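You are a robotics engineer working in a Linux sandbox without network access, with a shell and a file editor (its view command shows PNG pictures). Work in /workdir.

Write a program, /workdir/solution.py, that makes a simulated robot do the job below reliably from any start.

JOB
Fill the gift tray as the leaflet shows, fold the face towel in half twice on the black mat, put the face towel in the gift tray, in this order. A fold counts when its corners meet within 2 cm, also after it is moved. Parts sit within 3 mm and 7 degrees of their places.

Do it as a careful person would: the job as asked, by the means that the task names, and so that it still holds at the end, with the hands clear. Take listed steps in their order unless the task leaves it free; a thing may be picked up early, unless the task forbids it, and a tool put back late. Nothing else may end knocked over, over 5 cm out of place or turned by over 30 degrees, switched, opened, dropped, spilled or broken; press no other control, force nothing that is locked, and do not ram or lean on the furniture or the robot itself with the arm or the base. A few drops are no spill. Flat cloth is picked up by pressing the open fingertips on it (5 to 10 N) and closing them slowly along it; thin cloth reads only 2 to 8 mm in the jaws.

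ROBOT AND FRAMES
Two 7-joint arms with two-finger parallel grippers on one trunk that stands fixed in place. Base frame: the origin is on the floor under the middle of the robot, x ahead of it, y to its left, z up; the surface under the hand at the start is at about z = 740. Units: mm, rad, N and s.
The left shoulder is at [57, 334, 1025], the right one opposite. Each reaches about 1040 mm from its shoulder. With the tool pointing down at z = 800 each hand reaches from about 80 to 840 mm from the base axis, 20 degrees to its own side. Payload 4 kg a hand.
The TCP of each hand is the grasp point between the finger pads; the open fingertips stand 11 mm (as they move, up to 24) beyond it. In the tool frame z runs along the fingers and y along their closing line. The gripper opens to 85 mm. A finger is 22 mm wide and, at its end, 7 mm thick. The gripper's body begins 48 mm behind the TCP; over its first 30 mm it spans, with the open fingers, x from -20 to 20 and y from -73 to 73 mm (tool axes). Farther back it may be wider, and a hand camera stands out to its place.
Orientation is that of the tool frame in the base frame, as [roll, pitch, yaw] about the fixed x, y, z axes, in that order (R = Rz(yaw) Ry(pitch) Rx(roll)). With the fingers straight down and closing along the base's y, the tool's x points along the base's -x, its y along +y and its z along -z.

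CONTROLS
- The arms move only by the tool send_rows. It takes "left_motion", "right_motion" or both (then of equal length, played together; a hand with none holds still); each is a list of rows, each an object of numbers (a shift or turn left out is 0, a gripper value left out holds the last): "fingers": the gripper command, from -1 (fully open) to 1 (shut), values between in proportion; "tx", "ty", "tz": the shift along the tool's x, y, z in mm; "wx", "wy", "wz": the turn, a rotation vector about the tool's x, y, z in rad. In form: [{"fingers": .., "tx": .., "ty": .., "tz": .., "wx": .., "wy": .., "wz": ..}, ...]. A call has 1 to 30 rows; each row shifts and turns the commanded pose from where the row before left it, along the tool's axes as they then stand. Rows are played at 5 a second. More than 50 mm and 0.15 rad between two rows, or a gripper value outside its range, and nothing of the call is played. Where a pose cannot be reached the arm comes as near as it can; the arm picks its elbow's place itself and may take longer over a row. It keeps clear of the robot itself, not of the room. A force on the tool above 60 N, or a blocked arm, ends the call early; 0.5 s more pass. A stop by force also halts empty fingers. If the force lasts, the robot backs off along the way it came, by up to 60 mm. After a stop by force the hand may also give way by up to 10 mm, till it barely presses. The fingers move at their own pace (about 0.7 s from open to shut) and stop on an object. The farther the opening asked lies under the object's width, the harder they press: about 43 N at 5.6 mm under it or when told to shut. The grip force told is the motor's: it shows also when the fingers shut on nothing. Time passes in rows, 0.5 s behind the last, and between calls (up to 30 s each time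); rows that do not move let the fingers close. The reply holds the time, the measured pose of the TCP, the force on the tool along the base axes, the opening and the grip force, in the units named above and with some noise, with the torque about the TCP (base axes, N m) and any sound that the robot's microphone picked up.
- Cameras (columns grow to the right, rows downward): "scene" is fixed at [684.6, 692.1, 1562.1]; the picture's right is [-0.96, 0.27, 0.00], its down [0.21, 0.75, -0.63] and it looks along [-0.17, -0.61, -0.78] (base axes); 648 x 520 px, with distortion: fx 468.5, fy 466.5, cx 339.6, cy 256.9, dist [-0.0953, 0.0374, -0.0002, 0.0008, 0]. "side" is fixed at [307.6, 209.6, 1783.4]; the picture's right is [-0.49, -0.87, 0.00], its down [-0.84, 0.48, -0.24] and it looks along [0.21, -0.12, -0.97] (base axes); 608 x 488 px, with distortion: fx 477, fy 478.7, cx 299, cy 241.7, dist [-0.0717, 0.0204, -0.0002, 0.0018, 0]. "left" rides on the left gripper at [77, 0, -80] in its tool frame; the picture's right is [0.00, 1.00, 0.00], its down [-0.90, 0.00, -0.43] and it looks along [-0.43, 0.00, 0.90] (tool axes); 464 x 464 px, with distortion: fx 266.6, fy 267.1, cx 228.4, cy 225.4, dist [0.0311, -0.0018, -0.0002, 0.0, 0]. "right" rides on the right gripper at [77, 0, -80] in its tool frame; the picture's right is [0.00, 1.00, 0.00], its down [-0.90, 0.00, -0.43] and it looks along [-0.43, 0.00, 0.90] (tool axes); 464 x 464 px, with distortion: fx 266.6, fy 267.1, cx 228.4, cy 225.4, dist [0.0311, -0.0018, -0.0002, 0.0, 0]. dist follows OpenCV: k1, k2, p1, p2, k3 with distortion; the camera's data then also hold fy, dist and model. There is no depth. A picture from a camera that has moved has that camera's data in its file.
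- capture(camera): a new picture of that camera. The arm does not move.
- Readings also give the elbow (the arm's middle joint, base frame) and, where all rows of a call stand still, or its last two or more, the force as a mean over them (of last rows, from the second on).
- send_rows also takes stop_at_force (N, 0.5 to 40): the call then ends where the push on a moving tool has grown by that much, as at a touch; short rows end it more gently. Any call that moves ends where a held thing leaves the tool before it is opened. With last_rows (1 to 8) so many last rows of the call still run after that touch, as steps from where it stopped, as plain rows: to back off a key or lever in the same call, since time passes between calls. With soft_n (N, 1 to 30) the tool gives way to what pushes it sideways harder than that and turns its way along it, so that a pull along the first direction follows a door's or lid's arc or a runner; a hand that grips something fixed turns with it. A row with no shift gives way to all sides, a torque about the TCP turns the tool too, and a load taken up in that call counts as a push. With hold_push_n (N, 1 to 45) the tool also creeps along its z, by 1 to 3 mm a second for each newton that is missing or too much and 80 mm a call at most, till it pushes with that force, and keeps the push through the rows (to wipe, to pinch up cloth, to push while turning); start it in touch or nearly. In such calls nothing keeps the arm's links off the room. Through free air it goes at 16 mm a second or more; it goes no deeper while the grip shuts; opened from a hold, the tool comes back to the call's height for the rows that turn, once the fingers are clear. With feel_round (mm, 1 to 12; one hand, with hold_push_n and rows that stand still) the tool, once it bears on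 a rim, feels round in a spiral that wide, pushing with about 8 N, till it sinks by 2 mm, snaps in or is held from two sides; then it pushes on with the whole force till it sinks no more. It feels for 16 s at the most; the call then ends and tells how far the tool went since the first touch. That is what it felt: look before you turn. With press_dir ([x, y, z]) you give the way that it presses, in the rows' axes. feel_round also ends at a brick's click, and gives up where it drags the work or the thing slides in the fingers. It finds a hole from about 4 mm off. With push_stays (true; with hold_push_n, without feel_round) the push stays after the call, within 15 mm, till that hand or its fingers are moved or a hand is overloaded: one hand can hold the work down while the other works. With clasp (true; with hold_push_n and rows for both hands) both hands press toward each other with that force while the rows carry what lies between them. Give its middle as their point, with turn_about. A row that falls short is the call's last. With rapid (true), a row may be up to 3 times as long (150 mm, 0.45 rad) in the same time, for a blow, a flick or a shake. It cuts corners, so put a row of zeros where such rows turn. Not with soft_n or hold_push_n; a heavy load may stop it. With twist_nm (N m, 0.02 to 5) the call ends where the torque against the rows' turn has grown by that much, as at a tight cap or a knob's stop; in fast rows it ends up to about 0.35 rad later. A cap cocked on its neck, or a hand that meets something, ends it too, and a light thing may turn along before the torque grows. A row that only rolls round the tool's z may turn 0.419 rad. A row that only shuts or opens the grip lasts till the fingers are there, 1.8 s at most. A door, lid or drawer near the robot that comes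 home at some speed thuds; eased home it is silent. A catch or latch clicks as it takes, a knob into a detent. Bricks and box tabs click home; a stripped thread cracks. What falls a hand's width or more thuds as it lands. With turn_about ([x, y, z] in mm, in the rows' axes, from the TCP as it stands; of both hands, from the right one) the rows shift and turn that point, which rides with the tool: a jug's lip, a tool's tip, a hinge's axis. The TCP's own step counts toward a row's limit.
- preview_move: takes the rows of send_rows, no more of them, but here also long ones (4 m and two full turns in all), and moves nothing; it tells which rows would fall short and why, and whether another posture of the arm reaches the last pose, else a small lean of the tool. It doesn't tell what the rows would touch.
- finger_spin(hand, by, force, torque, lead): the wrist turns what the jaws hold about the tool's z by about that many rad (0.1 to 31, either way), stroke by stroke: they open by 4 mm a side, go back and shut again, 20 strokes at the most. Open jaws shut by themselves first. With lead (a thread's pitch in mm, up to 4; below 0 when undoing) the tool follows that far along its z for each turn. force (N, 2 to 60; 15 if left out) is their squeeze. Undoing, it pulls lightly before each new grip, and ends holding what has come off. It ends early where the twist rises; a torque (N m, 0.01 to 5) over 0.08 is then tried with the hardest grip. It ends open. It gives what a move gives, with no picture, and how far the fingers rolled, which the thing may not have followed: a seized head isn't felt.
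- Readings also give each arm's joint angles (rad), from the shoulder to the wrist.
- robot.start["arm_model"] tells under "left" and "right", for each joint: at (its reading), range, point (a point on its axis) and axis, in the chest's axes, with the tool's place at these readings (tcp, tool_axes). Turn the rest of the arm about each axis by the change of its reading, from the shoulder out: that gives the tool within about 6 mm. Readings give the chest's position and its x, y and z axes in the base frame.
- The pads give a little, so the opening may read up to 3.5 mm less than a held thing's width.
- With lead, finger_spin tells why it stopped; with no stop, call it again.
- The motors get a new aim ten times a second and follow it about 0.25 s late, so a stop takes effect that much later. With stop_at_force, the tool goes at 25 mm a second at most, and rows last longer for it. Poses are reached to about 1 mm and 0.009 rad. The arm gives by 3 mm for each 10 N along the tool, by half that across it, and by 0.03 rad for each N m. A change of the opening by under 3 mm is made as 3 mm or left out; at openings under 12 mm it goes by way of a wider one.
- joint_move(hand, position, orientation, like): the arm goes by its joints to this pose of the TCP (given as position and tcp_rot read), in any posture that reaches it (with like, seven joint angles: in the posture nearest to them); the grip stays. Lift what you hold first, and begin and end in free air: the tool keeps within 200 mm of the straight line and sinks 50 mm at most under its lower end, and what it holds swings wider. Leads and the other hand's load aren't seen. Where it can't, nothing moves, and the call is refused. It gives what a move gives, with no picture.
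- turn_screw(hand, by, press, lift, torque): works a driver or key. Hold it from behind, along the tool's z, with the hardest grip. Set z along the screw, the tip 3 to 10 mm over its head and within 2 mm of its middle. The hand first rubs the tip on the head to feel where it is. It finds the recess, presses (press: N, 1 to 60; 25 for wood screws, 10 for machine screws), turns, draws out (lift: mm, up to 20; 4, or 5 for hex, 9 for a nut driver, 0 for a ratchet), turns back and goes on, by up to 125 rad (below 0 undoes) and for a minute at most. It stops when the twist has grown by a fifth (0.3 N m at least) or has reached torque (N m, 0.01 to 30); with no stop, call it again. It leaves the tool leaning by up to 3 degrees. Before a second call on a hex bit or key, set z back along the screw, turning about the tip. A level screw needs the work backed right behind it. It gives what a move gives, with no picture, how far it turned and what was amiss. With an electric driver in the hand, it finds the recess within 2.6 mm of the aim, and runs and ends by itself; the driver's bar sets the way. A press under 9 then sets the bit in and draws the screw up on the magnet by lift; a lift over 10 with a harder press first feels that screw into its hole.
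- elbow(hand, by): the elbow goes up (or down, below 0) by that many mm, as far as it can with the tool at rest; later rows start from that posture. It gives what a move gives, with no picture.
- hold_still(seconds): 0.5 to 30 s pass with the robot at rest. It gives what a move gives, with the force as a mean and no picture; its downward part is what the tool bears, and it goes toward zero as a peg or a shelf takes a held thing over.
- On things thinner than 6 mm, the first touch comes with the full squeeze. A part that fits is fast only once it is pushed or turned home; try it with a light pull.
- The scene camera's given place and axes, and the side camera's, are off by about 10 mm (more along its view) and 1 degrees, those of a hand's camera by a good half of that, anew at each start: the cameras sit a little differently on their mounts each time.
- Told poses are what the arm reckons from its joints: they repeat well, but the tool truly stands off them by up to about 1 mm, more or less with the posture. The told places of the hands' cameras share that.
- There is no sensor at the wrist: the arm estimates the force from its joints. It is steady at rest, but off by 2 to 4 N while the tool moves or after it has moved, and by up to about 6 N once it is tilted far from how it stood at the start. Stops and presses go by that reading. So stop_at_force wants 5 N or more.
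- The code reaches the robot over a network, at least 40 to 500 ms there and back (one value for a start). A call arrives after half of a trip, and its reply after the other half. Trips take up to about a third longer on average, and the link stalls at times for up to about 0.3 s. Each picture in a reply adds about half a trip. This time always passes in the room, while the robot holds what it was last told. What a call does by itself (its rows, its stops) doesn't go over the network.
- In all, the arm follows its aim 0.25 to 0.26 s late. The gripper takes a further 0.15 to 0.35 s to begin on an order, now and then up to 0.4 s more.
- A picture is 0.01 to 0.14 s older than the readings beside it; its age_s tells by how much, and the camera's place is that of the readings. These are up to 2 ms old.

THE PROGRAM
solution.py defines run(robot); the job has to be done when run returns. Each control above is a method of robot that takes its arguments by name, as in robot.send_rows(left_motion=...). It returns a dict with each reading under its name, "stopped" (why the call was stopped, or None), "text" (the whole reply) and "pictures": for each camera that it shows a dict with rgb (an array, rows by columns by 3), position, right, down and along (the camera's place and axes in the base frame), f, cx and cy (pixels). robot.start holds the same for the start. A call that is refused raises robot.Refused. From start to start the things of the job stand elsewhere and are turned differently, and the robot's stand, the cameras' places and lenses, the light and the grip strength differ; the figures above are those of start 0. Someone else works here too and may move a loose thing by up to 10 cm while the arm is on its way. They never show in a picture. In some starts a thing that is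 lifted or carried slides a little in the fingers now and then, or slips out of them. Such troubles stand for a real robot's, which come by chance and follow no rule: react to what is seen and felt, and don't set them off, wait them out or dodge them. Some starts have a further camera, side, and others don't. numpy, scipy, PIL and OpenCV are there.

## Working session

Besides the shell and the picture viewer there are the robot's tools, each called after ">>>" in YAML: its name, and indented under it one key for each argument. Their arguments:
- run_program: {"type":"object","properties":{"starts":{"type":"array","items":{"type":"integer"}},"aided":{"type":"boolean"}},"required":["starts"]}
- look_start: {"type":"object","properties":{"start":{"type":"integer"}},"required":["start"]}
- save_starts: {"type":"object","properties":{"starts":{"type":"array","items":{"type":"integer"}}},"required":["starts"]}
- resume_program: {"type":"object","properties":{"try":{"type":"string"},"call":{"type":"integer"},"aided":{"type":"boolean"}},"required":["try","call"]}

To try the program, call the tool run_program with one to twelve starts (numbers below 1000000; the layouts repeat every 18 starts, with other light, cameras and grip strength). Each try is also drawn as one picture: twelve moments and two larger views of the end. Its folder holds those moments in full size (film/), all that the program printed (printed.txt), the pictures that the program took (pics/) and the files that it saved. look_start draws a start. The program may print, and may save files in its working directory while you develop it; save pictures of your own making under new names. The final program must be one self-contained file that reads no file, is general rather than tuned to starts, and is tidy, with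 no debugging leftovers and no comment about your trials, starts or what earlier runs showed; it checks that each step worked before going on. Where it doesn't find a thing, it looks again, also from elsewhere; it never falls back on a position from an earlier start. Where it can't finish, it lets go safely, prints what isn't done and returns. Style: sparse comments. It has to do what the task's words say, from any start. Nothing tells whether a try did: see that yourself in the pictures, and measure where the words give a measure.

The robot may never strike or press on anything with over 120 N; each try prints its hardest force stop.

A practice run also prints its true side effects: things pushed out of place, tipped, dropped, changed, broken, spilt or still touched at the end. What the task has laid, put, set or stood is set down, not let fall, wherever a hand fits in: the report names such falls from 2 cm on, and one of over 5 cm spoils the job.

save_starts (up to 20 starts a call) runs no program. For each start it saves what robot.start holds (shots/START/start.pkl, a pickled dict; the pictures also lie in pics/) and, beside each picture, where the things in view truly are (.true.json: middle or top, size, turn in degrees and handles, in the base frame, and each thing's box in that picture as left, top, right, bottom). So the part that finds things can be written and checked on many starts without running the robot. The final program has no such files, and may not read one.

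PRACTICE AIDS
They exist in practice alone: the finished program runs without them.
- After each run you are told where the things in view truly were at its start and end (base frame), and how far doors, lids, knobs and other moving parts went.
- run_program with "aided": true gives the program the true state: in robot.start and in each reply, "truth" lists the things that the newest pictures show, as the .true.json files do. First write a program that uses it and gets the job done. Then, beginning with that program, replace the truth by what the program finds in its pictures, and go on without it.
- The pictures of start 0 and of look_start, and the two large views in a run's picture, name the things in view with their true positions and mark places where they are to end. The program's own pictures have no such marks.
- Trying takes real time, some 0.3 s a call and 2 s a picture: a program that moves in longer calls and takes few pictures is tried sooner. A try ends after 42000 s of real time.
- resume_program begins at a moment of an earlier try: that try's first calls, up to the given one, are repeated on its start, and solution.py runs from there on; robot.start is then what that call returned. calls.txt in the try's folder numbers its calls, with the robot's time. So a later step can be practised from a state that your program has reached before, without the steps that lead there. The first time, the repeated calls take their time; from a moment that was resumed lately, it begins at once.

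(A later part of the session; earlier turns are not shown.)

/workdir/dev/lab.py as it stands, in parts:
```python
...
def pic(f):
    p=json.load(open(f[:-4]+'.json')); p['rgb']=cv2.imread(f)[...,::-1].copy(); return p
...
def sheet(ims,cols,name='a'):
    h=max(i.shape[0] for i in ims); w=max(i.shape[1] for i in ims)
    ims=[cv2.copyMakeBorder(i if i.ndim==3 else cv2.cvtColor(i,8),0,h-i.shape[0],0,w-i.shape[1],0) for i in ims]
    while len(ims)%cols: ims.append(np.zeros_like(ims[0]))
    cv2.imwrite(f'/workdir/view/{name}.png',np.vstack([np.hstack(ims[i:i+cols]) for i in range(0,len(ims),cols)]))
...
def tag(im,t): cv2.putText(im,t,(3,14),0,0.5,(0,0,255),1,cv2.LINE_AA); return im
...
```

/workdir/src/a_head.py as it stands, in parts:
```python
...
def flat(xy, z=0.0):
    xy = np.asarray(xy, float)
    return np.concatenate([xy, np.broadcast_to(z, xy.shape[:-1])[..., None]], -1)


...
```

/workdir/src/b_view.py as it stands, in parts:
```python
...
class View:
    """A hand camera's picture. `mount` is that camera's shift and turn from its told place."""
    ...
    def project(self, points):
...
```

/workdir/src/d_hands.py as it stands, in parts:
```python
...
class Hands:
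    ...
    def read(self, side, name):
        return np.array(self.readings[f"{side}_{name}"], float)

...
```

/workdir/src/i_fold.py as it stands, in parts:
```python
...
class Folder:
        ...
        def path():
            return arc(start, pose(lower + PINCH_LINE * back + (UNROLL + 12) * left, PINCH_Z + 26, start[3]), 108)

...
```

>>> run_program:
  starts: [184,185,186,187,188,189,190,191,192,193,194,195]

```text
start 184: the program ran to its end; ended at 2340 s after 996 calls; force stops 0; side effects: none; picture: runs/048_start184/film.png
truly, at the start (base frame, mm): gift tray middle [593.0, -261.0, 755.0], turned 86.0 degrees; face cream jar middle [729.0, 394.0, 762.0], turned -72.0 degrees; serum bottle middle [526.0, 377.0, 784.0], turned -140.0 degrees; wrapped soap middle [459.0, 387.0, 765.0], turned -97.0 degrees; lip balm middle [574.0, 370.0, 773.0], turned 128.0 degrees; roll-on perfume middle [619.0, 383.0, 780.0], turned -17.0 degrees; face towel middle [605.0, 156.0, 762.0], its own corners [[529.0, 155.0, 745.0], [593.0, 57.0, 747.0], [725.0, 237.0, 745.0], [512.0, 150.0, 764.0]], 30% lying open; black mat top [575.0, 130.0, 742.0], turned 90.0 degrees; gift tray top [625.0, -263.0, 745.0], turned -94.0 degrees; lipstick cap middle [440.0, -405.0, 760.0], turned 90.0 degrees; yellow nail polish middle [506.0, -405.0, 774.0], turned -90.0 degrees; blue nail polish middle [572.0, -405.0, 774.0], turned -90.0 degrees; saddle hook middle [506.0, 535.0, 771.0], turned -90.0 degrees; lipstick cap middle [440.0, -470.0, 760.0], turned 90.0 degrees; beige foundation bottle middle [638.0, -405.0, 776.0], turned -90.0 degrees; lipstick cap middle [506.0, -470.0, 760.0], turned 90.0 degrees
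truly, at the end (base frame, mm): gift tray middle [595.0, -261.0, 755.0], turned 86.0 degrees; face cream jar middle [474.0, -320.0, 774.0], turned -140.0 degrees; serum bottle middle [483.0, -179.0, 796.0], turned 156.0 degrees; wrapped soap middle [478.0, -246.0, 777.0], turned -93.0 degrees; lip balm middle [476.0, -276.0, 785.0], turned 65.0 degrees; roll-on perfume middle [480.0, -213.0, 792.0], turned -81.0 degrees; face towel middle [627.0, -266.0, 757.0], its own corners [[704.0, -326.0, 772.0], [708.0, -327.0, 762.0], [711.0, -321.0, 753.0], [707.0, -325.0, 749.0]], 25% lying open; black mat top [575.0, 130.0, 742.0], turned 90.0 degrees; gift tray top [628.0, -263.0, 745.0], turned -94.0 degrees; yellow nail polish middle [506.0, -405.0, 774.0], turned -90.0 degrees; blue nail polish middle [572.0, -405.0, 774.0], turned -90.0 degrees; lipstick cap middle [440.0, -405.0, 760.0], turned 90.0 degrees; beige foundation bottle middle [638.0, -405.0, 776.0], turned -90.0 degrees; teal nail polish middle [572.0, -470.0, 774.0], turned -90.0 degrees; lipstick cap middle [506.0, -470.0, 760.0], turned 90.0 degrees; cream foundation bottle middle [704.0, -405.0, 776.0], turned -90.0 degrees
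face cream jar: the fingers did not close on it alone
face towel: its corners do not meet
face towel: its corners do not meet
face towel: its corners do not meet
face towel: the fingers did not get hold of the towel
Done.

start 185: the program ran to its end; ended at 925 s after 441 calls; force stops 0; side effects: none; picture: runs/048_start185/film.png
truly, at the start (base frame, mm): gift tray middle [580.0, -205.0, 756.0], turned 109.0 degrees; face cream jar middle [484.0, 408.0, 762.0], turned 98.0 degrees; serum bottle middle [702.0, 335.0, 784.0], turned -96.0 degrees; wrapped soap middle [603.0, 354.0, 765.0], turned -63.0 degrees; lip balm middle [546.0, 332.0, 773.0], turned 15.0 degrees; roll-on perfume middle [678.0, 385.0, 780.0], turned 13.0 degrees; face towel middle [546.0, 151.0, 760.0], its own corners [[470.0, 143.0, 745.0], [538.0, 50.0, 746.0], [664.0, 241.0, 745.0], [439.0, 164.0, 769.0]], 31% lying open; black mat top [575.0, 80.0, 742.0], turned 90.0 degrees; gift tray top [610.0, -194.0, 746.0], turned -71.0 degrees; yellow nail polish middle [506.0, -455.0, 774.0], turned -90.0 degrees; saddle hook middle [506.0, 485.0, 771.0], turned -90.0 degrees; blue nail polish middle [572.0, -455.0, 774.0], turned -90.0 degrees; lipstick cap middle [440.0, -455.0, 760.0], turned 90.0 degrees; beige foundation bottle middle [638.0, -455.0, 776.0], turned -90.0 degrees; rack post middle [655.0, 505.0, 818.0], turned 90.0 degrees; saddle hook middle [506.0, 530.0, 771.0], turned -90.0 degrees
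truly, at the end (base frame, mm): gift tray middle [582.0, -204.0, 756.0], turned 109.0 degrees; face cream jar middle [493.0, -307.0, 774.0], turned 60.0 degrees; serum bottle middle [445.0, -173.0, 798.0], turned -130.0 degrees; wrapped soap middle [468.0, -235.0, 778.0], turned -70.0 degrees; lip balm middle [477.0, -264.0, 786.0], turned -23.0 degrees; roll-on perfume middle [457.0, -206.0, 793.0], turned -29.0 degrees; face towel middle [607.0, -192.0, 759.0], its own corners [[708.0, -212.0, 753.0], [702.0, -216.0, 749.0], [702.0, -219.0, 772.0], [706.0, -222.0, 757.0]], 26% lying open; black mat top [575.0, 80.0, 742.0], turned 90.0 degrees; gift tray top [612.0, -193.0, 746.0], turned -71.0 degrees; yellow nail polish middle [506.0, -455.0, 774.0], turned -90.0 degrees; blue nail polish middle [572.0, -455.0, 774.0], turned -90.0 degrees; saddle hook middle [506.0, 485.0, 771.0], turned -90.0 degrees; saddle hook middle [506.0, 530.0, 771.0], turned -90.0 degrees; lipstick cap middle [440.0, -455.0, 760.0], turned 90.0 degrees; beige foundation bottle middle [638.0, -455.0, 776.0], turned -90.0 degrees; saddle hook middle [506.0, 575.0, 771.0], turned -90.0 degrees
face cream jar: it slipped out of the fingers
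face cream jar: it slipped out of the fingers
Done.

start 186: the program ran to its end; ended at 2145 s after 875 calls; force stops 0; side effects: none; picture: runs/048_start186/film.png
truly, at the start (base frame, mm): gift tray middle [542.0, -226.0, 756.0], turned 79.0 degrees; face cream jar middle [562.0, 367.0, 762.0], turned -72.0 degrees; serum bottle middle [466.0, 363.0, 784.0], turned 45.0 degrees; wrapped soap middle [412.0, 354.0, 765.0], turned -11.0 degrees; lip balm middle [621.0, 310.0, 773.0], turned -20.0 degrees; roll-on perfume middle [675.0, 378.0, 780.0], turned -180.0 degrees; face towel middle [520.0, 81.0, 761.0], its own corners [[448.0, 63.0, 745.0], [521.0, -24.0, 748.0], [649.0, 166.0, 746.0], [408.0, 129.0, 762.0]], 35% lying open; black mat top [525.0, 80.0, 742.0], turned 90.0 degrees; gift tray top [574.0, -232.0, 746.0], turned -101.0 degrees; saddle hook middle [456.0, 485.0, 771.0], turned -90.0 degrees; blue nail polish middle [522.0, -455.0, 774.0], turned -90.0 degrees; yellow nail polish middle [456.0, -455.0, 774.0], turned -90.0 degrees; beige foundation bottle middle [588.0, -455.0, 776.0], turned -90.0 degrees; rack post middle [605.0, 505.0, 818.0], turned 90.0 degrees; saddle hook middle [456.0, 530.0, 771.0], turned -90.0 degrees; lipstick cap middle [390.0, -455.0, 760.0], turned 90.0 degrees
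truly, at the end (base frame, mm): gift tray middle [544.0, -227.0, 756.0], turned 79.0 degrees; face cream jar middle [416.0, -270.0, 774.0], turned -143.0 degrees; serum bottle middle [442.0, -131.0, 798.0], turned -26.0 degrees; wrapped soap middle [430.0, -197.0, 778.0], turned -101.0 degrees; lip balm middle [424.0, -226.0, 786.0], turned -90.0 degrees; roll-on perfume middle [436.0, -165.0, 794.0], turned 110.0 degrees; face towel middle [573.0, -235.0, 758.0], its own corners [[652.0, -300.0, 761.0], [652.0, -295.0, 775.0], [645.0, -306.0, 748.0], [653.0, -301.0, 754.0]], 26% lying open; black mat top [525.0, 80.0, 742.0], turned 90.0 degrees; gift tray top [576.0, -233.0, 746.0], turned -101.0 degrees; saddle hook middle [456.0, 485.0, 771.0], turned -90.0 degrees; saddle hook middle [456.0, 530.0, 771.0], turned -90.0 degrees; yellow nail polish middle [456.0, -455.0, 774.0], turned -90.0 degrees; blue nail polish middle [522.0, -455.0, 774.0], turned -90.0 degrees; saddle hook middle [456.0, 575.0, 771.0], turned -90.0 degrees; rack post middle [605.0, 505.0, 818.0], turned 90.0 degrees; beige foundation bottle middle [588.0, -455.0, 776.0], turned -90.0 degrees
face towel: its corners do not meet
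face towel: its corners do not meet
face towel: its corners do not meet
face towel: its corners do not meet
face towel: its corners do not meet
Done.

start 187: the program ran to its end; ended at 623 s after 316 calls; force stops 0; side effects: none; picture: runs/048_start187/film.png
truly, at the start (base frame, mm): gift tray middle [547.0, -275.0, 757.0], turned 43.0 degrees; face cream jar middle [343.0, 90.0, 763.0], turned 162.0 degrees; serum bottle middle [602.0, 237.0, 784.0], turned -104.0 degrees; wrapped soap middle [454.0, 261.0, 765.0], turned 54.0 degrees; lip balm middle [346.0, 259.0, 773.0], turned 58.0 degrees; roll-on perfume middle [540.0, 212.0, 780.0], turned 48.0 degrees; face towel middle [586.0, 7.0, 762.0], its own corners [[522.0, -30.0, 745.0], [625.0, -83.0, 748.0], [653.0, 141.0, 747.0], [523.0, -19.0, 795.0]], 30% lying open; black mat top [525.0, -20.0, 742.0], turned 90.0 degrees; gift tray top [569.0, -299.0, 746.0], turned -137.0 degrees; beige foundation bottle middle [588.0, -555.0, 776.0], turned -90.0 degrees; blue nail polish middle [522.0, -555.0, 774.0], turned -90.0 degrees; cream foundation bottle middle [654.0, -555.0, 776.0], turned -90.0 degrees; yellow nail polish middle [456.0, -555.0, 774.0], turned -90.0 degrees; lipstick cap middle [390.0, -555.0, 760.0], turned 90.0 degrees; teal nail polish middle [522.0, -620.0, 774.0], turned -90.0 degrees; green nail polish middle [588.0, -620.0, 774.0], turned -90.0 degrees
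truly, at the end (base frame, mm): gift tray middle [548.0, -277.0, 757.0], turned 42.0 degrees; face cream jar middle [419.0, -235.0, 776.0], turned 39.0 degrees; serum bottle middle [524.0, -140.0, 798.0], turned 132.0 degrees; wrapped soap middle [474.0, -184.0, 779.0], turned 43.0 degrees; lip balm middle [452.0, -205.0, 787.0], turned -65.0 degrees; roll-on perfume middle [498.0, -163.0, 794.0], turned -76.0 degrees; face towel middle [575.0, -306.0, 760.0], its own corners [[586.0, -406.0, 750.0], [592.0, -408.0, 755.0], [589.0, -407.0, 762.0], [593.0, -402.0, 769.0]], 26% lying open; black mat top [525.0, -20.0, 742.0], turned 90.0 degrees; gift tray top [570.0, -301.0, 747.0], turned -138.0 degrees; saddle hook middle [456.0, 475.0, 771.0], turned -90.0 degrees; saddle hook middle [456.0, 430.0, 771.0], turned -90.0 degrees; saddle hook middle [456.0, 385.0, 771.0], turned -90.0 degrees; rack post middle [605.0, 475.0, 818.0], turned 90.0 degrees; hook holder middle [478.0, 430.0, 760.0], turned -90.0 degrees; rack post middle [605.0, 405.0, 818.0], turned 90.0 degrees; hook rack sign middle [445.0, 675.0, 766.0], turned -90.0 degrees
Done.

start 188: the program ran to its end; ended at 683 s after 339 calls; force stops 0; side effects: none; picture: runs/048_start188/film.png
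truly, at the start (base frame, mm): gift tray middle [439.0, -332.0, 756.0], turned -107.0 degrees; face cream jar middle [380.0, 269.0, 762.0], turned 27.0 degrees; serum bottle middle [616.0, 120.0, 784.0], turned 11.0 degrees; wrapped soap middle [568.0, 266.0, 765.0], turned 100.0 degrees; lip balm middle [448.0, 246.0, 773.0], turned 132.0 degrees; roll-on perfume middle [303.0, 209.0, 780.0], turned 67.0 degrees; face towel middle [440.0, 45.0, 761.0], its own corners [[374.0, 8.0, 745.0], [475.0, -53.0, 748.0], [513.0, 172.0, 746.0], [347.0, 8.0, 768.0]], 31% lying open; black mat top [425.0, -20.0, 742.0], turned 90.0 degrees; gift tray top [408.0, -323.0, 746.0], turned 73.0 degrees; cream foundation bottle middle [554.0, -555.0, 776.0], turned -90.0 degrees; beige foundation bottle middle [488.0, -555.0, 776.0], turned -90.0 degrees; blue nail polish middle [422.0, -555.0, 774.0], turned -90.0 degrees; brown foundation bottle middle [554.0, -620.0, 776.0], turned -90.0 degrees; yellow nail polish middle [356.0, -555.0, 774.0], turned -90.0 degrees; green nail polish middle [488.0, -620.0, 774.0], turned -90.0 degrees; teal nail polish middle [422.0, -620.0, 774.0], turned -90.0 degrees
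truly, at the end (base frame, mm): gift tray middle [435.0, -332.0, 756.0], turned -107.0 degrees; face cream jar middle [567.0, -302.0, 775.0], turned 145.0 degrees; serum bottle middle [526.0, -438.0, 796.0], turned 129.0 degrees; wrapped soap middle [545.0, -374.0, 778.0], turned -107.0 degrees; lip balm middle [555.0, -345.0, 787.0], turned -110.0 degrees; roll-on perfume middle [537.0, -405.0, 793.0], turned 139.0 degrees; face towel middle [401.0, -320.0, 759.0], its own corners [[335.0, -241.0, 757.0], [334.0, -238.0, 751.0], [339.0, -245.0, 772.0], [334.0, -246.0, 763.0]], 26% lying open; black mat top [425.0, -20.0, 742.0], turned 90.0 degrees; gift tray top [404.0, -322.0, 746.0], turned 73.0 degrees; cream foundation bottle middle [554.0, -555.0, 776.0], turned -90.0 degrees; beige foundation bottle middle [488.0, -555.0, 776.0], turned -90.0 degrees; saddle hook middle [356.0, 385.0, 771.0], turned -90.0 degrees; brown foundation bottle middle [554.0, -620.0, 776.0], turned -90.0 degrees; saddle hook middle [356.0, 430.0, 771.0], turned -90.0 degrees; blue nail polish middle [422.0, -555.0, 774.0], turned -90.0 degrees; saddle hook middle [356.0, 475.0, 771.0], turned -90.0 degrees
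Done.

start 189: the program ran to its end; ended at 894 s after 450 calls; force stops 0; side effects: none; picture: runs/048_start189/film.png
truly, at the start (base frame, mm): gift tray middle [443.0, -302.0, 755.0], turned 87.0 degrees; face cream jar middle [435.0, 269.0, 762.0], turned 122.0 degrees; serum bottle middle [241.0, 321.0, 784.0], turned -170.0 degrees; wrapped soap middle [234.0, 43.0, 765.0], turned -174.0 degrees; lip balm middle [339.0, 305.0, 773.0], turned -172.0 degrees; roll-on perfume middle [586.0, 323.0, 780.0], turned -89.0 degrees; face towel middle [431.0, 105.0, 762.0], its own corners [[367.0, 90.0, 745.0], [440.0, 3.0, 748.0], [531.0, 211.0, 746.0], [350.0, 79.0, 782.0]], 30% lying open; black mat top [425.0, 30.0, 742.0], turned 90.0 degrees; gift tray top [476.0, -303.0, 745.0], turned -93.0 degrees; gift tray leaflet middle [762.0, -69.0, 873.0], turned -86.0 degrees; rack post middle [505.0, 455.0, 818.0], turned 90.0 degrees; beige foundation bottle middle [488.0, -505.0, 776.0], turned -90.0 degrees; cream foundation bottle middle [554.0, -505.0, 776.0], turned -90.0 degrees; blue nail polish middle [422.0, -505.0, 774.0], turned -90.0 degrees; saddle hook middle [356.0, 435.0, 771.0], turned -90.0 degrees; yellow nail polish middle [356.0, -505.0, 774.0], turned -90.0 degrees
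truly, at the end (base frame, mm): gift tray middle [447.0, -301.0, 755.0], turned 87.0 degrees; face cream jar middle [326.0, -362.0, 774.0], turned 56.0 degrees; serum bottle middle [333.0, -221.0, 796.0], turned 126.0 degrees; wrapped soap middle [330.0, -287.0, 777.0], turned 87.0 degrees; lip balm middle [328.0, -317.0, 785.0], turned 125.0 degrees; roll-on perfume middle [330.0, -255.0, 792.0], turned -152.0 degrees; face towel middle [477.0, -300.0, 757.0], its own corners [[559.0, -362.0, 751.0], [551.0, -369.0, 752.0], [550.0, -361.0, 772.0], [558.0, -366.0, 760.0]], 26% lying open; black mat top [425.0, 30.0, 742.0], turned 90.0 degrees; gift tray top [479.0, -302.0, 745.0], turned -93.0 degrees; yellow nail polish middle [356.0, -505.0, 774.0], turned -90.0 degrees; blue nail polish middle [422.0, -505.0, 774.0], turned -90.0 degrees; beige foundation bottle middle [488.0, -505.0, 776.0], turned -90.0 degrees; lipstick cap middle [290.0, -505.0, 760.0], turned 90.0 degrees; saddle hook middle [356.0, 435.0, 771.0], turned -90.0 degrees; saddle hook middle [356.0, 480.0, 771.0], turned -90.0 degrees; rack post middle [505.0, 455.0, 818.0], turned 90.0 degrees
face cream jar: the fingers did not close on it alone
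wrapped soap: it does not sit in its pocket
Done.

start 190: the program ran to its end; ended at 654 s after 333 calls; force stops 0; side effects: none; picture: runs/048_start190/film.png
truly, at the start (base frame, mm): gift tray middle [527.0, -235.0, 756.0], turned -165.0 degrees; face cream jar middle [409.0, 390.0, 762.0], turned -123.0 degrees; serum bottle middle [615.0, 351.0, 784.0], turned 48.0 degrees; wrapped soap middle [355.0, 311.0, 765.0], turned 82.0 degrees; lip balm middle [496.0, 352.0, 773.0], turned 157.0 degrees; roll-on perfume middle [707.0, 287.0, 780.0], turned -125.0 degrees; face towel middle [519.0, 146.0, 762.0], its own corners [[440.0, 136.0, 745.0], [519.0, 42.0, 749.0], [629.0, 239.0, 746.0], [433.0, 265.0, 745.0]], 35% lying open; black mat top [525.0, 80.0, 742.0], turned 90.0 degrees; gift tray top [519.0, -204.0, 747.0], turned 15.0 degrees; rack post middle [605.0, 505.0, 818.0], turned 90.0 degrees; saddle hook middle [456.0, 485.0, 771.0], turned -90.0 degrees; saddle hook middle [456.0, 530.0, 771.0], turned -90.0 degrees; hook holder middle [477.0, 530.0, 760.0], turned -90.0 degrees; rack post middle [605.0, 575.0, 818.0], turned 90.0 degrees; saddle hook middle [456.0, 575.0, 771.0], turned -90.0 degrees; blue nail polish middle [522.0, -455.0, 774.0], turned -90.0 degrees
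truly, at the end (base frame, mm): gift tray middle [527.0, -233.0, 756.0], turned -165.0 degrees; face cream jar middle [624.0, -330.0, 774.0], turned 102.0 degrees; serum bottle middle [486.0, -367.0, 796.0], turned -87.0 degrees; wrapped soap middle [550.0, -350.0, 777.0], turned 16.0 degrees; lip balm middle [581.0, -342.0, 786.0], turned 22.0 degrees; roll-on perfume middle [520.0, -359.0, 792.0], turned 99.0 degrees; face towel middle [522.0, -203.0, 759.0], its own corners [[551.0, -107.0, 751.0], [543.0, -103.0, 756.0], [547.0, -102.0, 764.0], [540.0, -106.0, 775.0]], 26% lying open; black mat top [525.0, 80.0, 742.0], turned 90.0 degrees; gift tray top [519.0, -202.0, 747.0], turned 15.0 degrees; beige foundation bottle middle [588.0, -455.0, 776.0], turned -90.0 degrees; blue nail polish middle [522.0, -455.0, 774.0], turned -90.0 degrees; cream foundation bottle middle [654.0, -455.0, 776.0], turned -90.0 degrees; green nail polish middle [588.0, -520.0, 774.0], turned -90.0 degrees; yellow nail polish middle [456.0, -455.0, 774.0], turned -90.0 degrees; teal nail polish middle [522.0, -520.0, 774.0], turned -90.0 degrees; brown foundation bottle middle [654.0, -520.0, 776.0], turned -90.0 degrees
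lip balm: it does not sit in its pocket
Done.

start 191: the program ran to its end; ended at 1126 s after 477 calls; force stops 0; side effects: none; picture: runs/048_start191/film.png
truly, at the start (base frame, mm): gift tray middle [585.0, -238.0, 757.0], turned -12.0 degrees; face cream jar middle [740.0, 304.0, 762.0], turned 93.0 degrees; serum bottle middle [622.0, 272.0, 784.0], turned -59.0 degrees; wrapped soap middle [477.0, 293.0, 765.0], turned -137.0 degrees; lip balm middle [390.0, 252.0, 773.0], turned -176.0 degrees; roll-on perfume middle [674.0, 287.0, 780.0], turned 87.0 degrees; face towel middle [578.0, 121.0, 761.0], its own corners [[500.0, 136.0, 745.0], [549.0, 25.0, 748.0], [707.0, 187.0, 746.0], [473.0, 151.0, 771.0]], 30% lying open; black mat top [575.0, 30.0, 742.0], turned 90.0 degrees; gift tray top [578.0, -269.0, 746.0], turned 168.0 degrees; saddle hook middle [506.0, 435.0, 771.0], turned -90.0 degrees; saddle hook middle [506.0, 480.0, 771.0], turned -90.0 degrees; rack post middle [655.0, 455.0, 818.0], turned 90.0 degrees; hook holder middle [527.0, 480.0, 760.0], turned -90.0 degrees; saddle hook middle [506.0, 525.0, 771.0], turned -90.0 degrees; rack post middle [655.0, 525.0, 818.0], turned 90.0 degrees
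truly, at the end (base frame, mm): gift tray middle [585.0, -238.0, 757.0], turned -12.0 degrees; face cream jar middle [545.0, -107.0, 776.0], turned -69.0 degrees; serum bottle middle [683.0, -139.0, 798.0], turned 137.0 degrees; wrapped soap middle [619.0, -124.0, 779.0], turned 168.0 degrees; lip balm middle [589.0, -117.0, 787.0], turned 22.0 degrees; roll-on perfume middle [649.0, -131.0, 794.0], turned -75.0 degrees; face towel middle [576.0, -278.0, 763.0], its own corners [[501.0, -327.0, 752.0], [509.0, -336.0, 751.0], [502.0, -337.0, 759.0], [500.0, -340.0, 773.0]], 24% lying open; black mat top [575.0, 30.0, 742.0], turned 90.0 degrees; gift tray top [578.0, -270.0, 747.0], turned 168.0 degrees; saddle hook middle [506.0, 525.0, 771.0], turned -90.0 degrees; saddle hook middle [506.0, 480.0, 771.0], turned -90.0 degrees; saddle hook middle [506.0, 435.0, 771.0], turned -90.0 degrees; hook holder middle [527.0, 480.0, 760.0], turned -90.0 degrees; gift tray leaflet middle [904.0, -91.0, 873.0], turned -86.0 degrees; rack post middle [655.0, 525.0, 818.0], turned 90.0 degrees; rack post middle [655.0, 455.0, 818.0], turned 90.0 degrees
Done.

start 192: the program ran to its end; ended at 783 s after 329 calls; force stops 0; side effects: none; picture: runs/048_start192/film.png
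truly, at the start (base frame, mm): gift tray middle [400.0, -268.0, 757.0], turned -171.0 degrees; face cream jar middle [485.0, 308.0, 762.0], turned -137.0 degrees; serum bottle middle [298.0, 220.0, 784.0], turned 176.0 degrees; wrapped soap middle [428.0, 223.0, 765.0], turned 134.0 degrees; lip balm middle [673.0, 164.0, 773.0], turned 19.0 degrees; roll-on perfume middle [355.0, 245.0, 780.0], turned -149.0 degrees; face towel middle [414.0, 48.0, 762.0], its own corners [[325.0, 41.0, 745.0], [392.0, -51.0, 747.0], [558.0, 99.0, 751.0], [331.0, 55.0, 781.0]], 32% lying open; black mat top [425.0, -20.0, 742.0], turned 90.0 degrees; gift tray top [395.0, -236.0, 747.0], turned 9.0 degrees; cream foundation bottle middle [554.0, -555.0, 776.0], turned -90.0 degrees; beige foundation bottle middle [488.0, -555.0, 776.0], turned -90.0 degrees; blue nail polish middle [422.0, -555.0, 774.0], turned -90.0 degrees; gift tray leaflet middle [776.0, -87.0, 873.0], turned -100.0 degrees; brown foundation bottle middle [554.0, -620.0, 776.0], turned -90.0 degrees; yellow nail polish middle [356.0, -555.0, 774.0], turned -90.0 degrees; green nail polish middle [488.0, -620.0, 774.0], turned -90.0 degrees
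truly, at the end (base frame, mm): gift tray middle [400.0, -267.0, 757.0], turned -171.0 degrees; face cream jar middle [485.0, -373.0, 775.0], turned 97.0 degrees; serum bottle middle [345.0, -397.0, 796.0], turned 5.0 degrees; wrapped soap middle [411.0, -385.0, 777.0], turned 9.0 degrees; lip balm middle [441.0, -380.0, 786.0], turned -107.0 degrees; roll-on perfume middle [380.0, -390.0, 792.0], turned 86.0 degrees; face towel middle [393.0, -235.0, 760.0], its own corners [[436.0, -141.0, 763.0], [430.0, -141.0, 774.0], [439.0, -144.0, 751.0], [429.0, -140.0, 754.0]], 26% lying open; black mat top [425.0, -20.0, 742.0], turned 90.0 degrees; gift tray top [395.0, -235.0, 747.0], turned 9.0 degrees; blue nail polish middle [422.0, -555.0, 774.0], turned -90.0 degrees; beige foundation bottle middle [488.0, -555.0, 776.0], turned -90.0 degrees; yellow nail polish middle [356.0, -555.0, 774.0], turned -90.0 degrees; cream foundation bottle middle [554.0, -555.0, 776.0], turned -90.0 degrees; teal nail polish middle [422.0, -620.0, 774.0], turned -90.0 degrees; lipstick cap middle [290.0, -555.0, 760.0], turned 90.0 degrees; green nail polish middle [488.0, -620.0, 774.0], turned -90.0 degrees
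Done.

start 193: the program ran to its end; ended at 792 s after 374 calls; force stops 0; side effects: none; picture: runs/048_start193/film.png
truly, at the start (base frame, mm): gift tray middle [568.0, -149.0, 756.0], turned -139.0 degrees; face cream jar middle [534.0, 403.0, 762.0], turned -168.0 degrees; serum bottle middle [838.0, 413.0, 784.0], turned -102.0 degrees; wrapped soap middle [685.0, 433.0, 765.0], turned -159.0 degrees; lip balm middle [735.0, 391.0, 773.0], turned 120.0 degrees; roll-on perfume middle [671.0, 366.0, 780.0], turned 76.0 degrees; face towel middle [570.0, 196.0, 762.0], its own corners [[504.0, 183.0, 745.0], [570.0, 92.0, 749.0], [685.0, 296.0, 746.0], [464.0, 242.0, 755.0]], 33% lying open; black mat top [575.0, 130.0, 742.0], turned 90.0 degrees; gift tray top [546.0, -124.0, 747.0], turned 41.0 degrees; notched bar middle [430.0, 825.0, 749.0], turned -90.0 degrees; hook rack sign middle [495.0, 825.0, 766.0], turned -90.0 degrees; saddle hook middle [506.0, 625.0, 771.0], turned -90.0 degrees; saddle hook middle [506.0, 580.0, 771.0], turned -90.0 degrees; hook holder middle [528.0, 580.0, 760.0], turned -90.0 degrees; saddle hook middle [506.0, 535.0, 771.0], turned -90.0 degrees; rack post middle [655.0, 625.0, 818.0], turned 90.0 degrees
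truly, at the end (base frame, mm): gift tray middle [566.0, -148.0, 756.0], turned -139.0 degrees; face cream jar middle [694.0, -193.0, 775.0], turned 83.0 degrees; serum bottle middle [588.0, -287.0, 796.0], turned 149.0 degrees; wrapped soap middle [638.0, -243.0, 778.0], turned 40.0 degrees; lip balm middle [661.0, -222.0, 786.0], turned 11.0 degrees; roll-on perfume middle [614.0, -263.0, 793.0], turned -33.0 degrees; face towel middle [546.0, -119.0, 760.0], its own corners [[530.0, -19.0, 750.0], [520.0, -24.0, 756.0], [529.0, -18.0, 763.0], [526.0, -21.0, 769.0]], 26% lying open; black mat top [575.0, 130.0, 742.0], turned 90.0 degrees; gift tray top [545.0, -123.0, 747.0], turned 41.0 degrees; cream foundation bottle middle [704.0, -405.0, 776.0], turned -90.0 degrees; beige foundation bottle middle [638.0, -405.0, 776.0], turned -90.0 degrees; blue nail polish middle [572.0, -405.0, 774.0], turned -90.0 degrees; brown foundation bottle middle [704.0, -470.0, 776.0], turned -90.0 degrees; green nail polish middle [638.0, -470.0, 774.0], turned -90.0 degrees; yellow nail polish middle [506.0, -405.0, 774.0], turned -90.0 degrees; teal nail polish middle [572.0, -470.0, 774.0], turned -90.0 degrees
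face towel: the fingers did not get hold of the towel
Done.

start 194: the program ran to its end; ended at 1952 s after 805 calls; force stops 0; side effects: none; picture: runs/048_start194/film.png
truly, at the start (base frame, mm): gift tray middle [454.0, -187.0, 757.0], turned 143.0 degrees; face cream jar middle [773.0, 272.0, 762.0], turned -2.0 degrees; serum bottle middle [651.0, 352.0, 784.0], turned 66.0 degrees; wrapped soap middle [514.0, 362.0, 765.0], turned -25.0 degrees; lip balm middle [437.0, 340.0, 773.0], turned 6.0 degrees; roll-on perfume middle [282.0, 352.0, 780.0], turned -56.0 degrees; face towel middle [431.0, 173.0, 763.0], its own corners [[375.0, 150.0, 745.0], [455.0, 73.0, 747.0], [508.0, 297.0, 746.0], [366.0, 129.0, 769.0]], 30% lying open; black mat top [425.0, 80.0, 742.0], turned 90.0 degrees; gift tray top [474.0, -161.0, 747.0], turned -37.0 degrees; rack post middle [505.0, 505.0, 818.0], turned 90.0 degrees; rack post middle [505.0, 575.0, 818.0], turned 90.0 degrees; saddle hook middle [356.0, 485.0, 771.0], turned -90.0 degrees; saddle hook middle [356.0, 530.0, 771.0], turned -90.0 degrees; hook holder middle [377.0, 530.0, 760.0], turned -90.0 degrees; saddle hook middle [356.0, 575.0, 771.0], turned -90.0 degrees; gift tray leaflet middle [754.0, -19.0, 873.0], turned -86.0 degrees
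truly, at the end (base frame, mm): gift tray middle [455.0, -187.0, 757.0], turned 143.0 degrees; face cream jar middle [438.0, -322.0, 774.0], turned -114.0 degrees; serum bottle middle [324.0, -237.0, 797.0], turned 45.0 degrees; wrapped soap middle [377.0, -277.0, 778.0], turned -38.0 degrees; lip balm middle [403.0, -295.0, 786.0], turned -16.0 degrees; roll-on perfume middle [352.0, -258.0, 793.0], turned -78.0 degrees; face towel middle [469.0, -165.0, 759.0], its own corners [[565.0, -133.0, 770.0], [569.0, -132.0, 759.0], [564.0, -126.0, 753.0], [563.0, -137.0, 750.0]], 26% lying open; black mat top [425.0, 80.0, 742.0], turned 90.0 degrees; gift tray top [475.0, -161.0, 747.0], turned -37.0 degrees; yellow nail polish middle [356.0, -455.0, 774.0], turned -90.0 degrees; blue nail polish middle [422.0, -455.0, 774.0], turned -90.0 degrees; lipstick cap middle [290.0, -455.0, 760.0], turned 90.0 degrees; beige foundation bottle middle [488.0, -455.0, 776.0], turned -90.0 degrees; lipstick cap middle [356.0, -520.0, 760.0], turned 90.0 degrees; teal nail polish middle [422.0, -520.0, 774.0], turned -90.0 degrees; lipstick cap middle [290.0, -520.0, 760.0], turned 90.0 degrees
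face towel: its corners do not meet
face towel: its corners do not meet
Done.

start 195: the program ran to its end; ended at 1926 s after 882 calls; force stops 0; side effects: none; picture: runs/048_start195/film.png
truly, at the start (base frame, mm): gift tray middle [464.0, -341.0, 756.0], turned 143.0 degrees; face cream jar middle [728.0, 226.0, 762.0], turned 47.0 degrees; serum bottle middle [515.0, 223.0, 784.0], turned -65.0 degrees; wrapped soap middle [350.0, 236.0, 765.0], turned 15.0 degrees; lip balm middle [449.0, 215.0, 773.0], turned -22.0 degrees; roll-on perfume middle [665.0, 137.0, 780.0], turned -144.0 degrees; face towel middle [409.0, 46.0, 760.0], its own corners [[344.0, -9.0, 745.0], [453.0, -49.0, 748.0], [486.0, 183.0, 746.0], [285.0, 39.0, 758.0]], 35% lying open; black mat top [475.0, -20.0, 742.0], turned 90.0 degrees; gift tray top [484.0, -315.0, 746.0], turned -37.0 degrees; saddle hook middle [406.0, 385.0, 771.0], turned -90.0 degrees; blue nail polish middle [472.0, -555.0, 774.0], turned -90.0 degrees; beige foundation bottle middle [538.0, -555.0, 776.0], turned -90.0 degrees; yellow nail polish middle [406.0, -555.0, 774.0], turned -90.0 degrees; rack post middle [555.0, 405.0, 818.0], turned 90.0 degrees; lipstick cap middle [340.0, -555.0, 760.0], turned 90.0 degrees; cream foundation bottle middle [604.0, -555.0, 776.0], turned -90.0 degrees
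truly, at the end (base frame, mm): gift tray middle [466.0, -339.0, 756.0], turned 143.0 degrees; face cream jar middle [449.0, -474.0, 774.0], turned 40.0 degrees; serum bottle middle [335.0, -389.0, 796.0], turned -72.0 degrees; wrapped soap middle [389.0, -429.0, 777.0], turned -38.0 degrees; lip balm middle [413.0, -447.0, 786.0], turned -29.0 degrees; roll-on perfume middle [363.0, -410.0, 792.0], turned -151.0 degrees; face towel middle [487.0, -313.0, 759.0], its own corners [[581.0, -287.0, 757.0], [583.0, -276.0, 750.0], [576.0, -286.0, 777.0], [583.0, -280.0, 758.0]], 26% lying open; black mat top [475.0, -20.0, 742.0], turned 90.0 degrees; gift tray top [486.0, -313.0, 747.0], turned -37.0 degrees; lipstick cap middle [340.0, -555.0, 760.0], turned 90.0 degrees; yellow nail polish middle [406.0, -555.0, 774.0], turned -90.0 degrees; blue nail polish middle [472.0, -555.0, 774.0], turned -90.0 degrees; lipstick cap middle [340.0, -620.0, 760.0], turned 90.0 degrees; lipstick cap middle [406.0, -620.0, 760.0], turned 90.0 degrees; teal nail polish middle [472.0, -620.0, 774.0], turned -90.0 degrees; beige foundation bottle middle [538.0, -555.0, 776.0], turned -90.0 degrees
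face towel: its corners do not meet
face towel: its corners do not meet
face towel: its corners do not meet
Done.
```

```bash
cd /workdir; ls runs/048_start184 runs/048_start184/film; grep -h "MAX" runs/044_*/log.txt | cut -c1-170 | sed -E 's/TRUE.*sides [^ ]*//' | head -50
```

```text
runs/048_start184:
calls.txt
film
film.png
pics
printed.txt
solution.py

runs/048_start184/film:
00_0s.png
01_49s.png
02_120s.png
03_217s.png
04_340s.png
05_533s.png
06_776s.png
07_957s.png
08_1188s.png
09_1547s.png
10_1905s.png
11_2340s.png
 717.9 PACKET [129.75 186.8 ] 184.77 [127.06 128.  ] 0.96 [406 -69 745] (3 -9 4) (1 -12 9) (4 0 22) MAX 12
 740.5    pinched [411 -61 748] (4 2 11) (5 -8 18) (7 8 50) MAX 16
 749.8    hanging 12.4 [ 485 -286 1011] (0 4 12) (8 -1 18) (-2 13 49) MAX 17
 757.6    laid [ 0.9  -0.01 10.26  0.   -0.03  0.04] 12.4 [ 560 -377  764] (-3 7 10) (4 4 17) (-8 21 46) MAX 22
 773.1 PACKET [132.88 180.93] 174.22 [129.05 131.01] 0.94 [ 585 -409  751] (4 2 6) (4 -1 11) (4 15 27) MAX 16
1186.3 PACKET [133.73 186.63] 183.07 [130.89 131.66] 0.95 [391 -60 745] (2 -1 5) (0 -10 10) (-5 4 23) MAX 15
1208.9    pinched [398 -52 749] (2 -1 10) (0 -3 16) (-4 10 51) MAX 14
1218.4    hanging 12.4 [ 496 -282 1012] (2 0 9) (2 -2 17) (-11 4 51) MAX 14
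1226.0    laid [ 0.06 -0.79 12.45 -0.   -0.03  0.04] 12.4 [ 567 -373  766] (1 2 9) (0 1 17) (-16 10 49) MAX 19
1241.6 PACKET [135.94 179.57] 175.42 [131.4  133.74] 0.95 [ 587 -402  753] (3 -1 5) (3 -6 10) (3 3 28) MAX 8
 916.1 PACKET [131.01 187.18] 184.02 [129.62 129.62] 0.96 [ 293 -156  745] (5 -8 5) (3 -12 11) (2 -3 18) MAX 12
 931.6    pinched [ 298 -153  748] (7 2 13) (5 -1 18) (4 6 50) MAX 7
 942.3    hanging 11.2 [ 484 -296 1015] (1 -11 10) (1 -7 16) (3 -10 49) MAX 11
 950.3    laid [ 0.36  0.06 10.62 -0.    0.05 -0.01] 11.2 [ 375 -254  767] (2 -10 9) (4 -7 16) (9 -12 47) MAX 15
 965.4 PACKET [181.57 133.25] 176.19 [127.87 131.81] 0.95 [ 341 -244  751] (6 -7 4) (4 -5 12) (11 -5 19) MAX 12
 730.0 PACKET [132.18 184.47] 182.09 [129.95 131.22] 0.97 [ 309 -122  745] (3 -6 7) (-2 -8 12) (-5 -1 22) MAX 9
 746.4    pinched [ 316 -116  747] (1 3 9) (0 -6 21) (-7 16 52) MAX 23
 761.3    hanging 11.5 [ 410 -349 1012] (-8 6 9) (1 4 21) (-9 13 50) MAX 16
 768.9    laid [ 1.66  0.6  12.52  0.   -0.04  0.01] 11.2 [ 525 -363  767] (-10 6 8) (-4 3 20) (-16 12 47) MAX 20
 788.6 PACKET [181.49 136.24] 176.46 [134.26 128.55] 0.93 [ 561 -364  748] (8 -5 5) (2 -3 12) (5 0 20) MAX 9
 588.2 PACKET [130.59 180.16] 179.27 [126.58 129.44] 0.96 [450 -17 745] (1 -8 6) (-5 -6 11) (0 -1 22) MAX 8
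 610.0    pinched [457  -1 753] (3 -5 2) (-3 -6 11) (8 4 54) MAX 15
 619.2    hanging 13.7 [ 551 -193 1013] (2 -6 3) (-4 -6 13) (9 2 56) MAX 15
 627.0    laid [-0.01 -0.58  5.32 -0.    0.01  0.05] 13.7 [ 516 -302  761] (2 -5 2) (-4 -2 14) (12 12 54) MAX 21
 643.2 PACKET [134.55 177.25] 171.86 [124.29 132.11] 0.93 [ 504 -325  756] (6 -16 -5) (2 -15 5) (6 -16 19) MAX 17
 679.4 PACKET [132.79 184.44] 182.15 [129.86 131.25] 0.95 [309 -66 746] (4 -5 4) (1 -7 10) (-2 3 20) MAX 10
 696.5    pinched [315 -59 750] (4 3 11) (2 1 18) (-4 6 47) MAX 9
 708.5    hanging 12.2 [ 449 -292 1013] (-5 -4 12) (-3 -4 21) (-4 -11 51) MAX 12
 716.2    laid [ 1.64  0.84 11.18 -0.    0.   -0.05] 11.9 [ 443 -177  766] (-6 -4 11) (-2 -5 20) (-4 -18 50) MAX 18
 732.1 PACKET [134.45 178.36] 176.36 [133.11 127.43] 0.96 [ 438 -142  752] (5 -7 3) (5 -4 12) (9 0 20) MAX 9
 632.0 PACKET [130.13 183.06] 182.38 [128.01 128.03] 0.97 [298  23 745] (-1 -6 7) (-7 -7 12) (-6 3 20) MAX 10
 648.9    pinched [303  38 749] (-1 -3 8) (-3 -14 19) (-6 -4 44) MAX 14
 663.4    hanging 12.5 [ 463 -244 1011] (5 -3 11) (11 1 24) (-8 -3 54) MAX 19
 671.1    laid [ 1.06  0.53 11.66 -0.01 -0.03 -0.04] 11.9 [ 543 -156  762] (4 -4 11) (9 -1 24) (-11 -7 52) MAX 21
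 689.6 PACKET [137.71 181.51] 175.59 [133.87 133.5 ] 0.93 [ 569 -128  750] (0 -7 5) (-8 -4 12) (0 10 23) MAX 17
1235.3 PACKET [131.85 184.79] 182.78 [126.46 131.21] 0.96 [310  36 745] (9 -10 4) (-4 -11 9) (-1 -6 19) MAX 13
1251.3    pinched [312  48 751] (10 1 5) (-1 -8 9) (2 -6 44) MAX 14
1265.3    hanging 12.5 [ 471 -247 1017] (-9 7 5) (3 6 12) (-5 7 50) MAX 12
1273.1    laid [-0.25  0.36  9.75 -0.   -0.03 -0.03] 12.5 [ 547 -161  766] (-10 6 5) (1 4 13) (-10 1 50) MAX 12
1291.6 PACKET [136.08 184.21] 180.65 [134.06 129.13] 0.94 [ 570 -130  750] (14 -7 4) (3 -7 13) (9 -6 18) MAX 16
 896.5 PACKET [132.14 187.47] 182.74 [129.79 129.81] 0.96 [395  93 745] (2 -3 6) (3 -11 11) (-3 3 21) MAX 15
 914.1    pinched [402 103 748] (3 -1 11) (4 -6 15) (-5 12 50) MAX 20
 927.2    hanging 12.9 [ 566 -139 1011] (-3 -2 12) (-4 4 14) (-5 -16 51) MAX 20
 935.5    laid [-0.38  2.32 11.02 -0.   -0.   -0.05] 12.3 [580 -24 766] (-3 -4 11) (-4 2 14) (-7 -23 48) MAX 25
 954.0 PACKET [132.8  182.39] 180.3 [132.62 128.14] 0.96 [583   5 751] (1 -5 5) (1 -12 8) (-2 3 22) MAX 15
1776.0 PACKET [130.34 184.57] 182.41 [128.05 129.39] 0.96 [411 107 746] (4 -5 4) (-4 -7 9) (-4 3 26) MAX 11
1792.2    pinched [414 122 749] (4 1 9) (-2 -4 18) (-2 7 50) MAX 11
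1805.4    hanging 12.9 [ 566 -141 1013] (-7 -1 13) (-2 1 22) (-10 -11 53) MAX 15
1813.6    laid [ 0.99  1.28 12.02 -0.   -0.   -0.05] 12.9 [583 -26 766] (-7 -2 12) (-1 -3 21) (-11 -19 51) MAX 22
1831.7 PACKET [131.99 181.26] 179.06 [130.62 126.58] 0.96 [586   7 753] (9 -8 0) (2 -5 10) (12 -6 26) MAX 13
```

View /workdir/runs/048_start195/film.png

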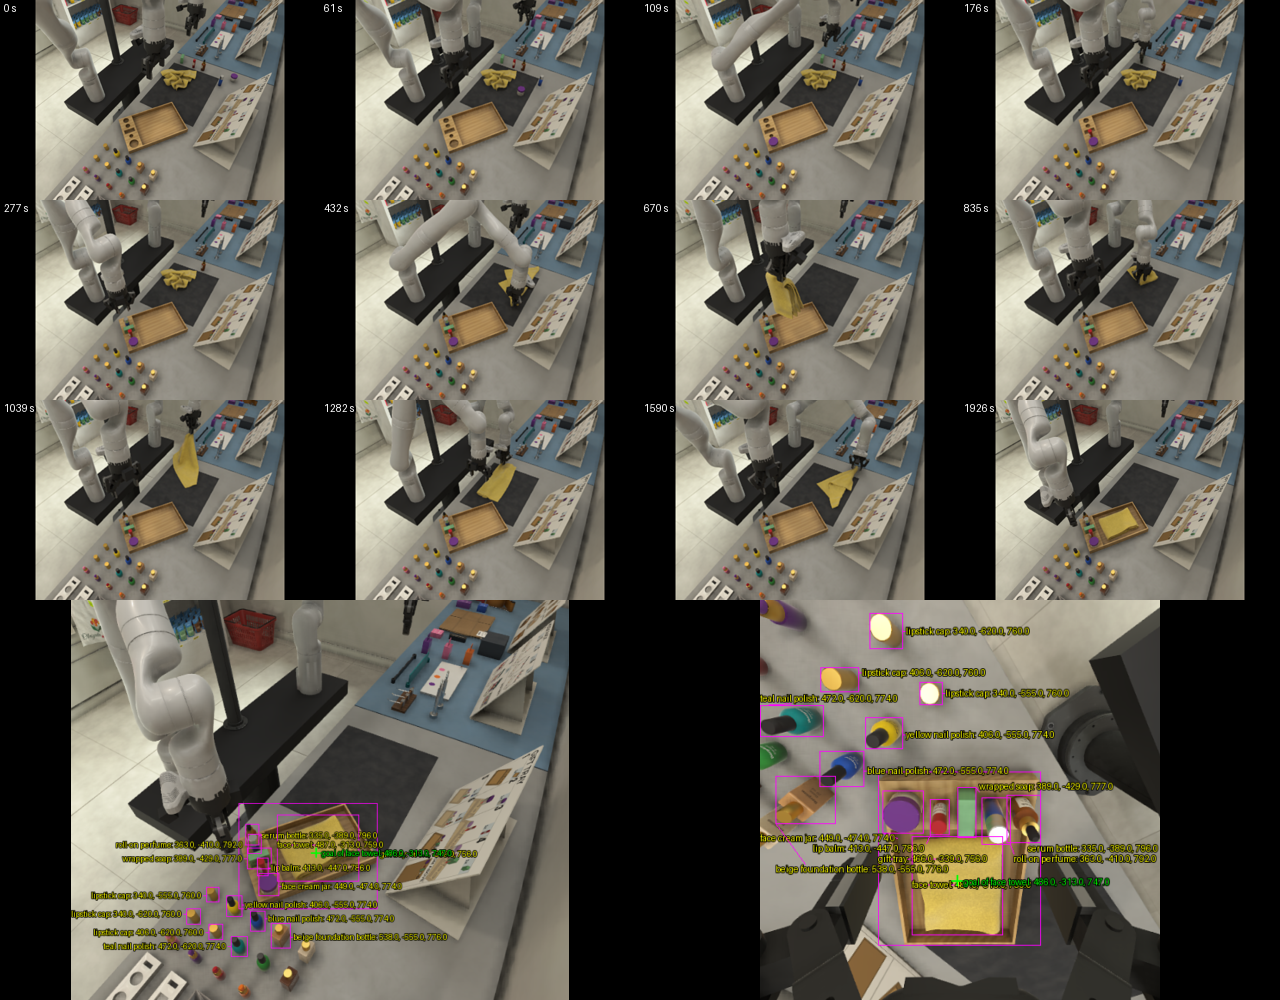

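```bash
cd /workdir && cat > dev/t_peep.py <<'EOF'
exec(open('/workdir/dev/lab.py').read())
C={184:(707,-325),186:(650,-300),187:(590,-406),190:(545,-104),195:(580,-282),193:(526,-20)}
ims=[]
for s,c in C.items():
    fs=sorted(glob.glob(f'/workdir/runs/048_start{s}/pics/*.png'),key=lambda f:int(os.path.basename(f).split('_')[0]))[-5:-3]
    for f in fs:
        v=View(pic(f),np.zeros(6),85.); u=v.project(flat(c,760)[None])[0]
        ims.append(tag(cv2.resize(cv2.getRectSubPix(cv2.imread(f),(180,180),(float(u[0]),float(u[1]))),(340,340),interpolation=cv2.INTER_CUBIC),str(s)))
sheet(ims,4)
EOF
python dev/t_peep.py; for s in 165 169 174 176; do tail -2 runs/044_start$s/calls.txt | cut -c1-100; grep MAX runs/044_start$s/log.txt | tail -1; done; ls runs | grep 044; grep -l "\[ 585 -409  751\]\|\[ 587 -402  753\]" runs/044*/log.txt
```

```text
778 1861.9 s send_rows
779 1862.2 s capture
1831.7 PACKET [131.99 181.26] 179.06 [130.62 126.58] 0.96 [586   7 753] (9 -8 0) (2 -5 10) (12 -6 26) MAX 13
369 779.8 s send_rows
370 780.0 s capture
 744.0 PACKET [136.27 181.57] 179.68 [131.8  129.01] 0.94 [ 582 -403  750] (1 -6 6) (4 -4 13) (8 7 20) MAX 15
352 773.6 s send_rows
353 773.9 s capture
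 745.1 PACKET [137.92 179.27] 175.98 [133.45 131.22] 0.94 [ 437 -141  752] (15 -6 4) (2 -5 9) (7 -5 20) MAX 16
377 730.0 s send_rows
378 730.1 s capture
 700.5 PACKET [135.32 182.82] 180.12 [132.81 131.29] 0.95 [ 562 -122  750] (-9 6 4) (-12 -5 5) (-10 8 21) MAX 13
044_start151
044_start152
044_start153
044_start155
044_start156
044_start158
044_start164
044_start165
044_start169
044_start174
044_start176
044_start183
runs/044_start151/log.txt
```

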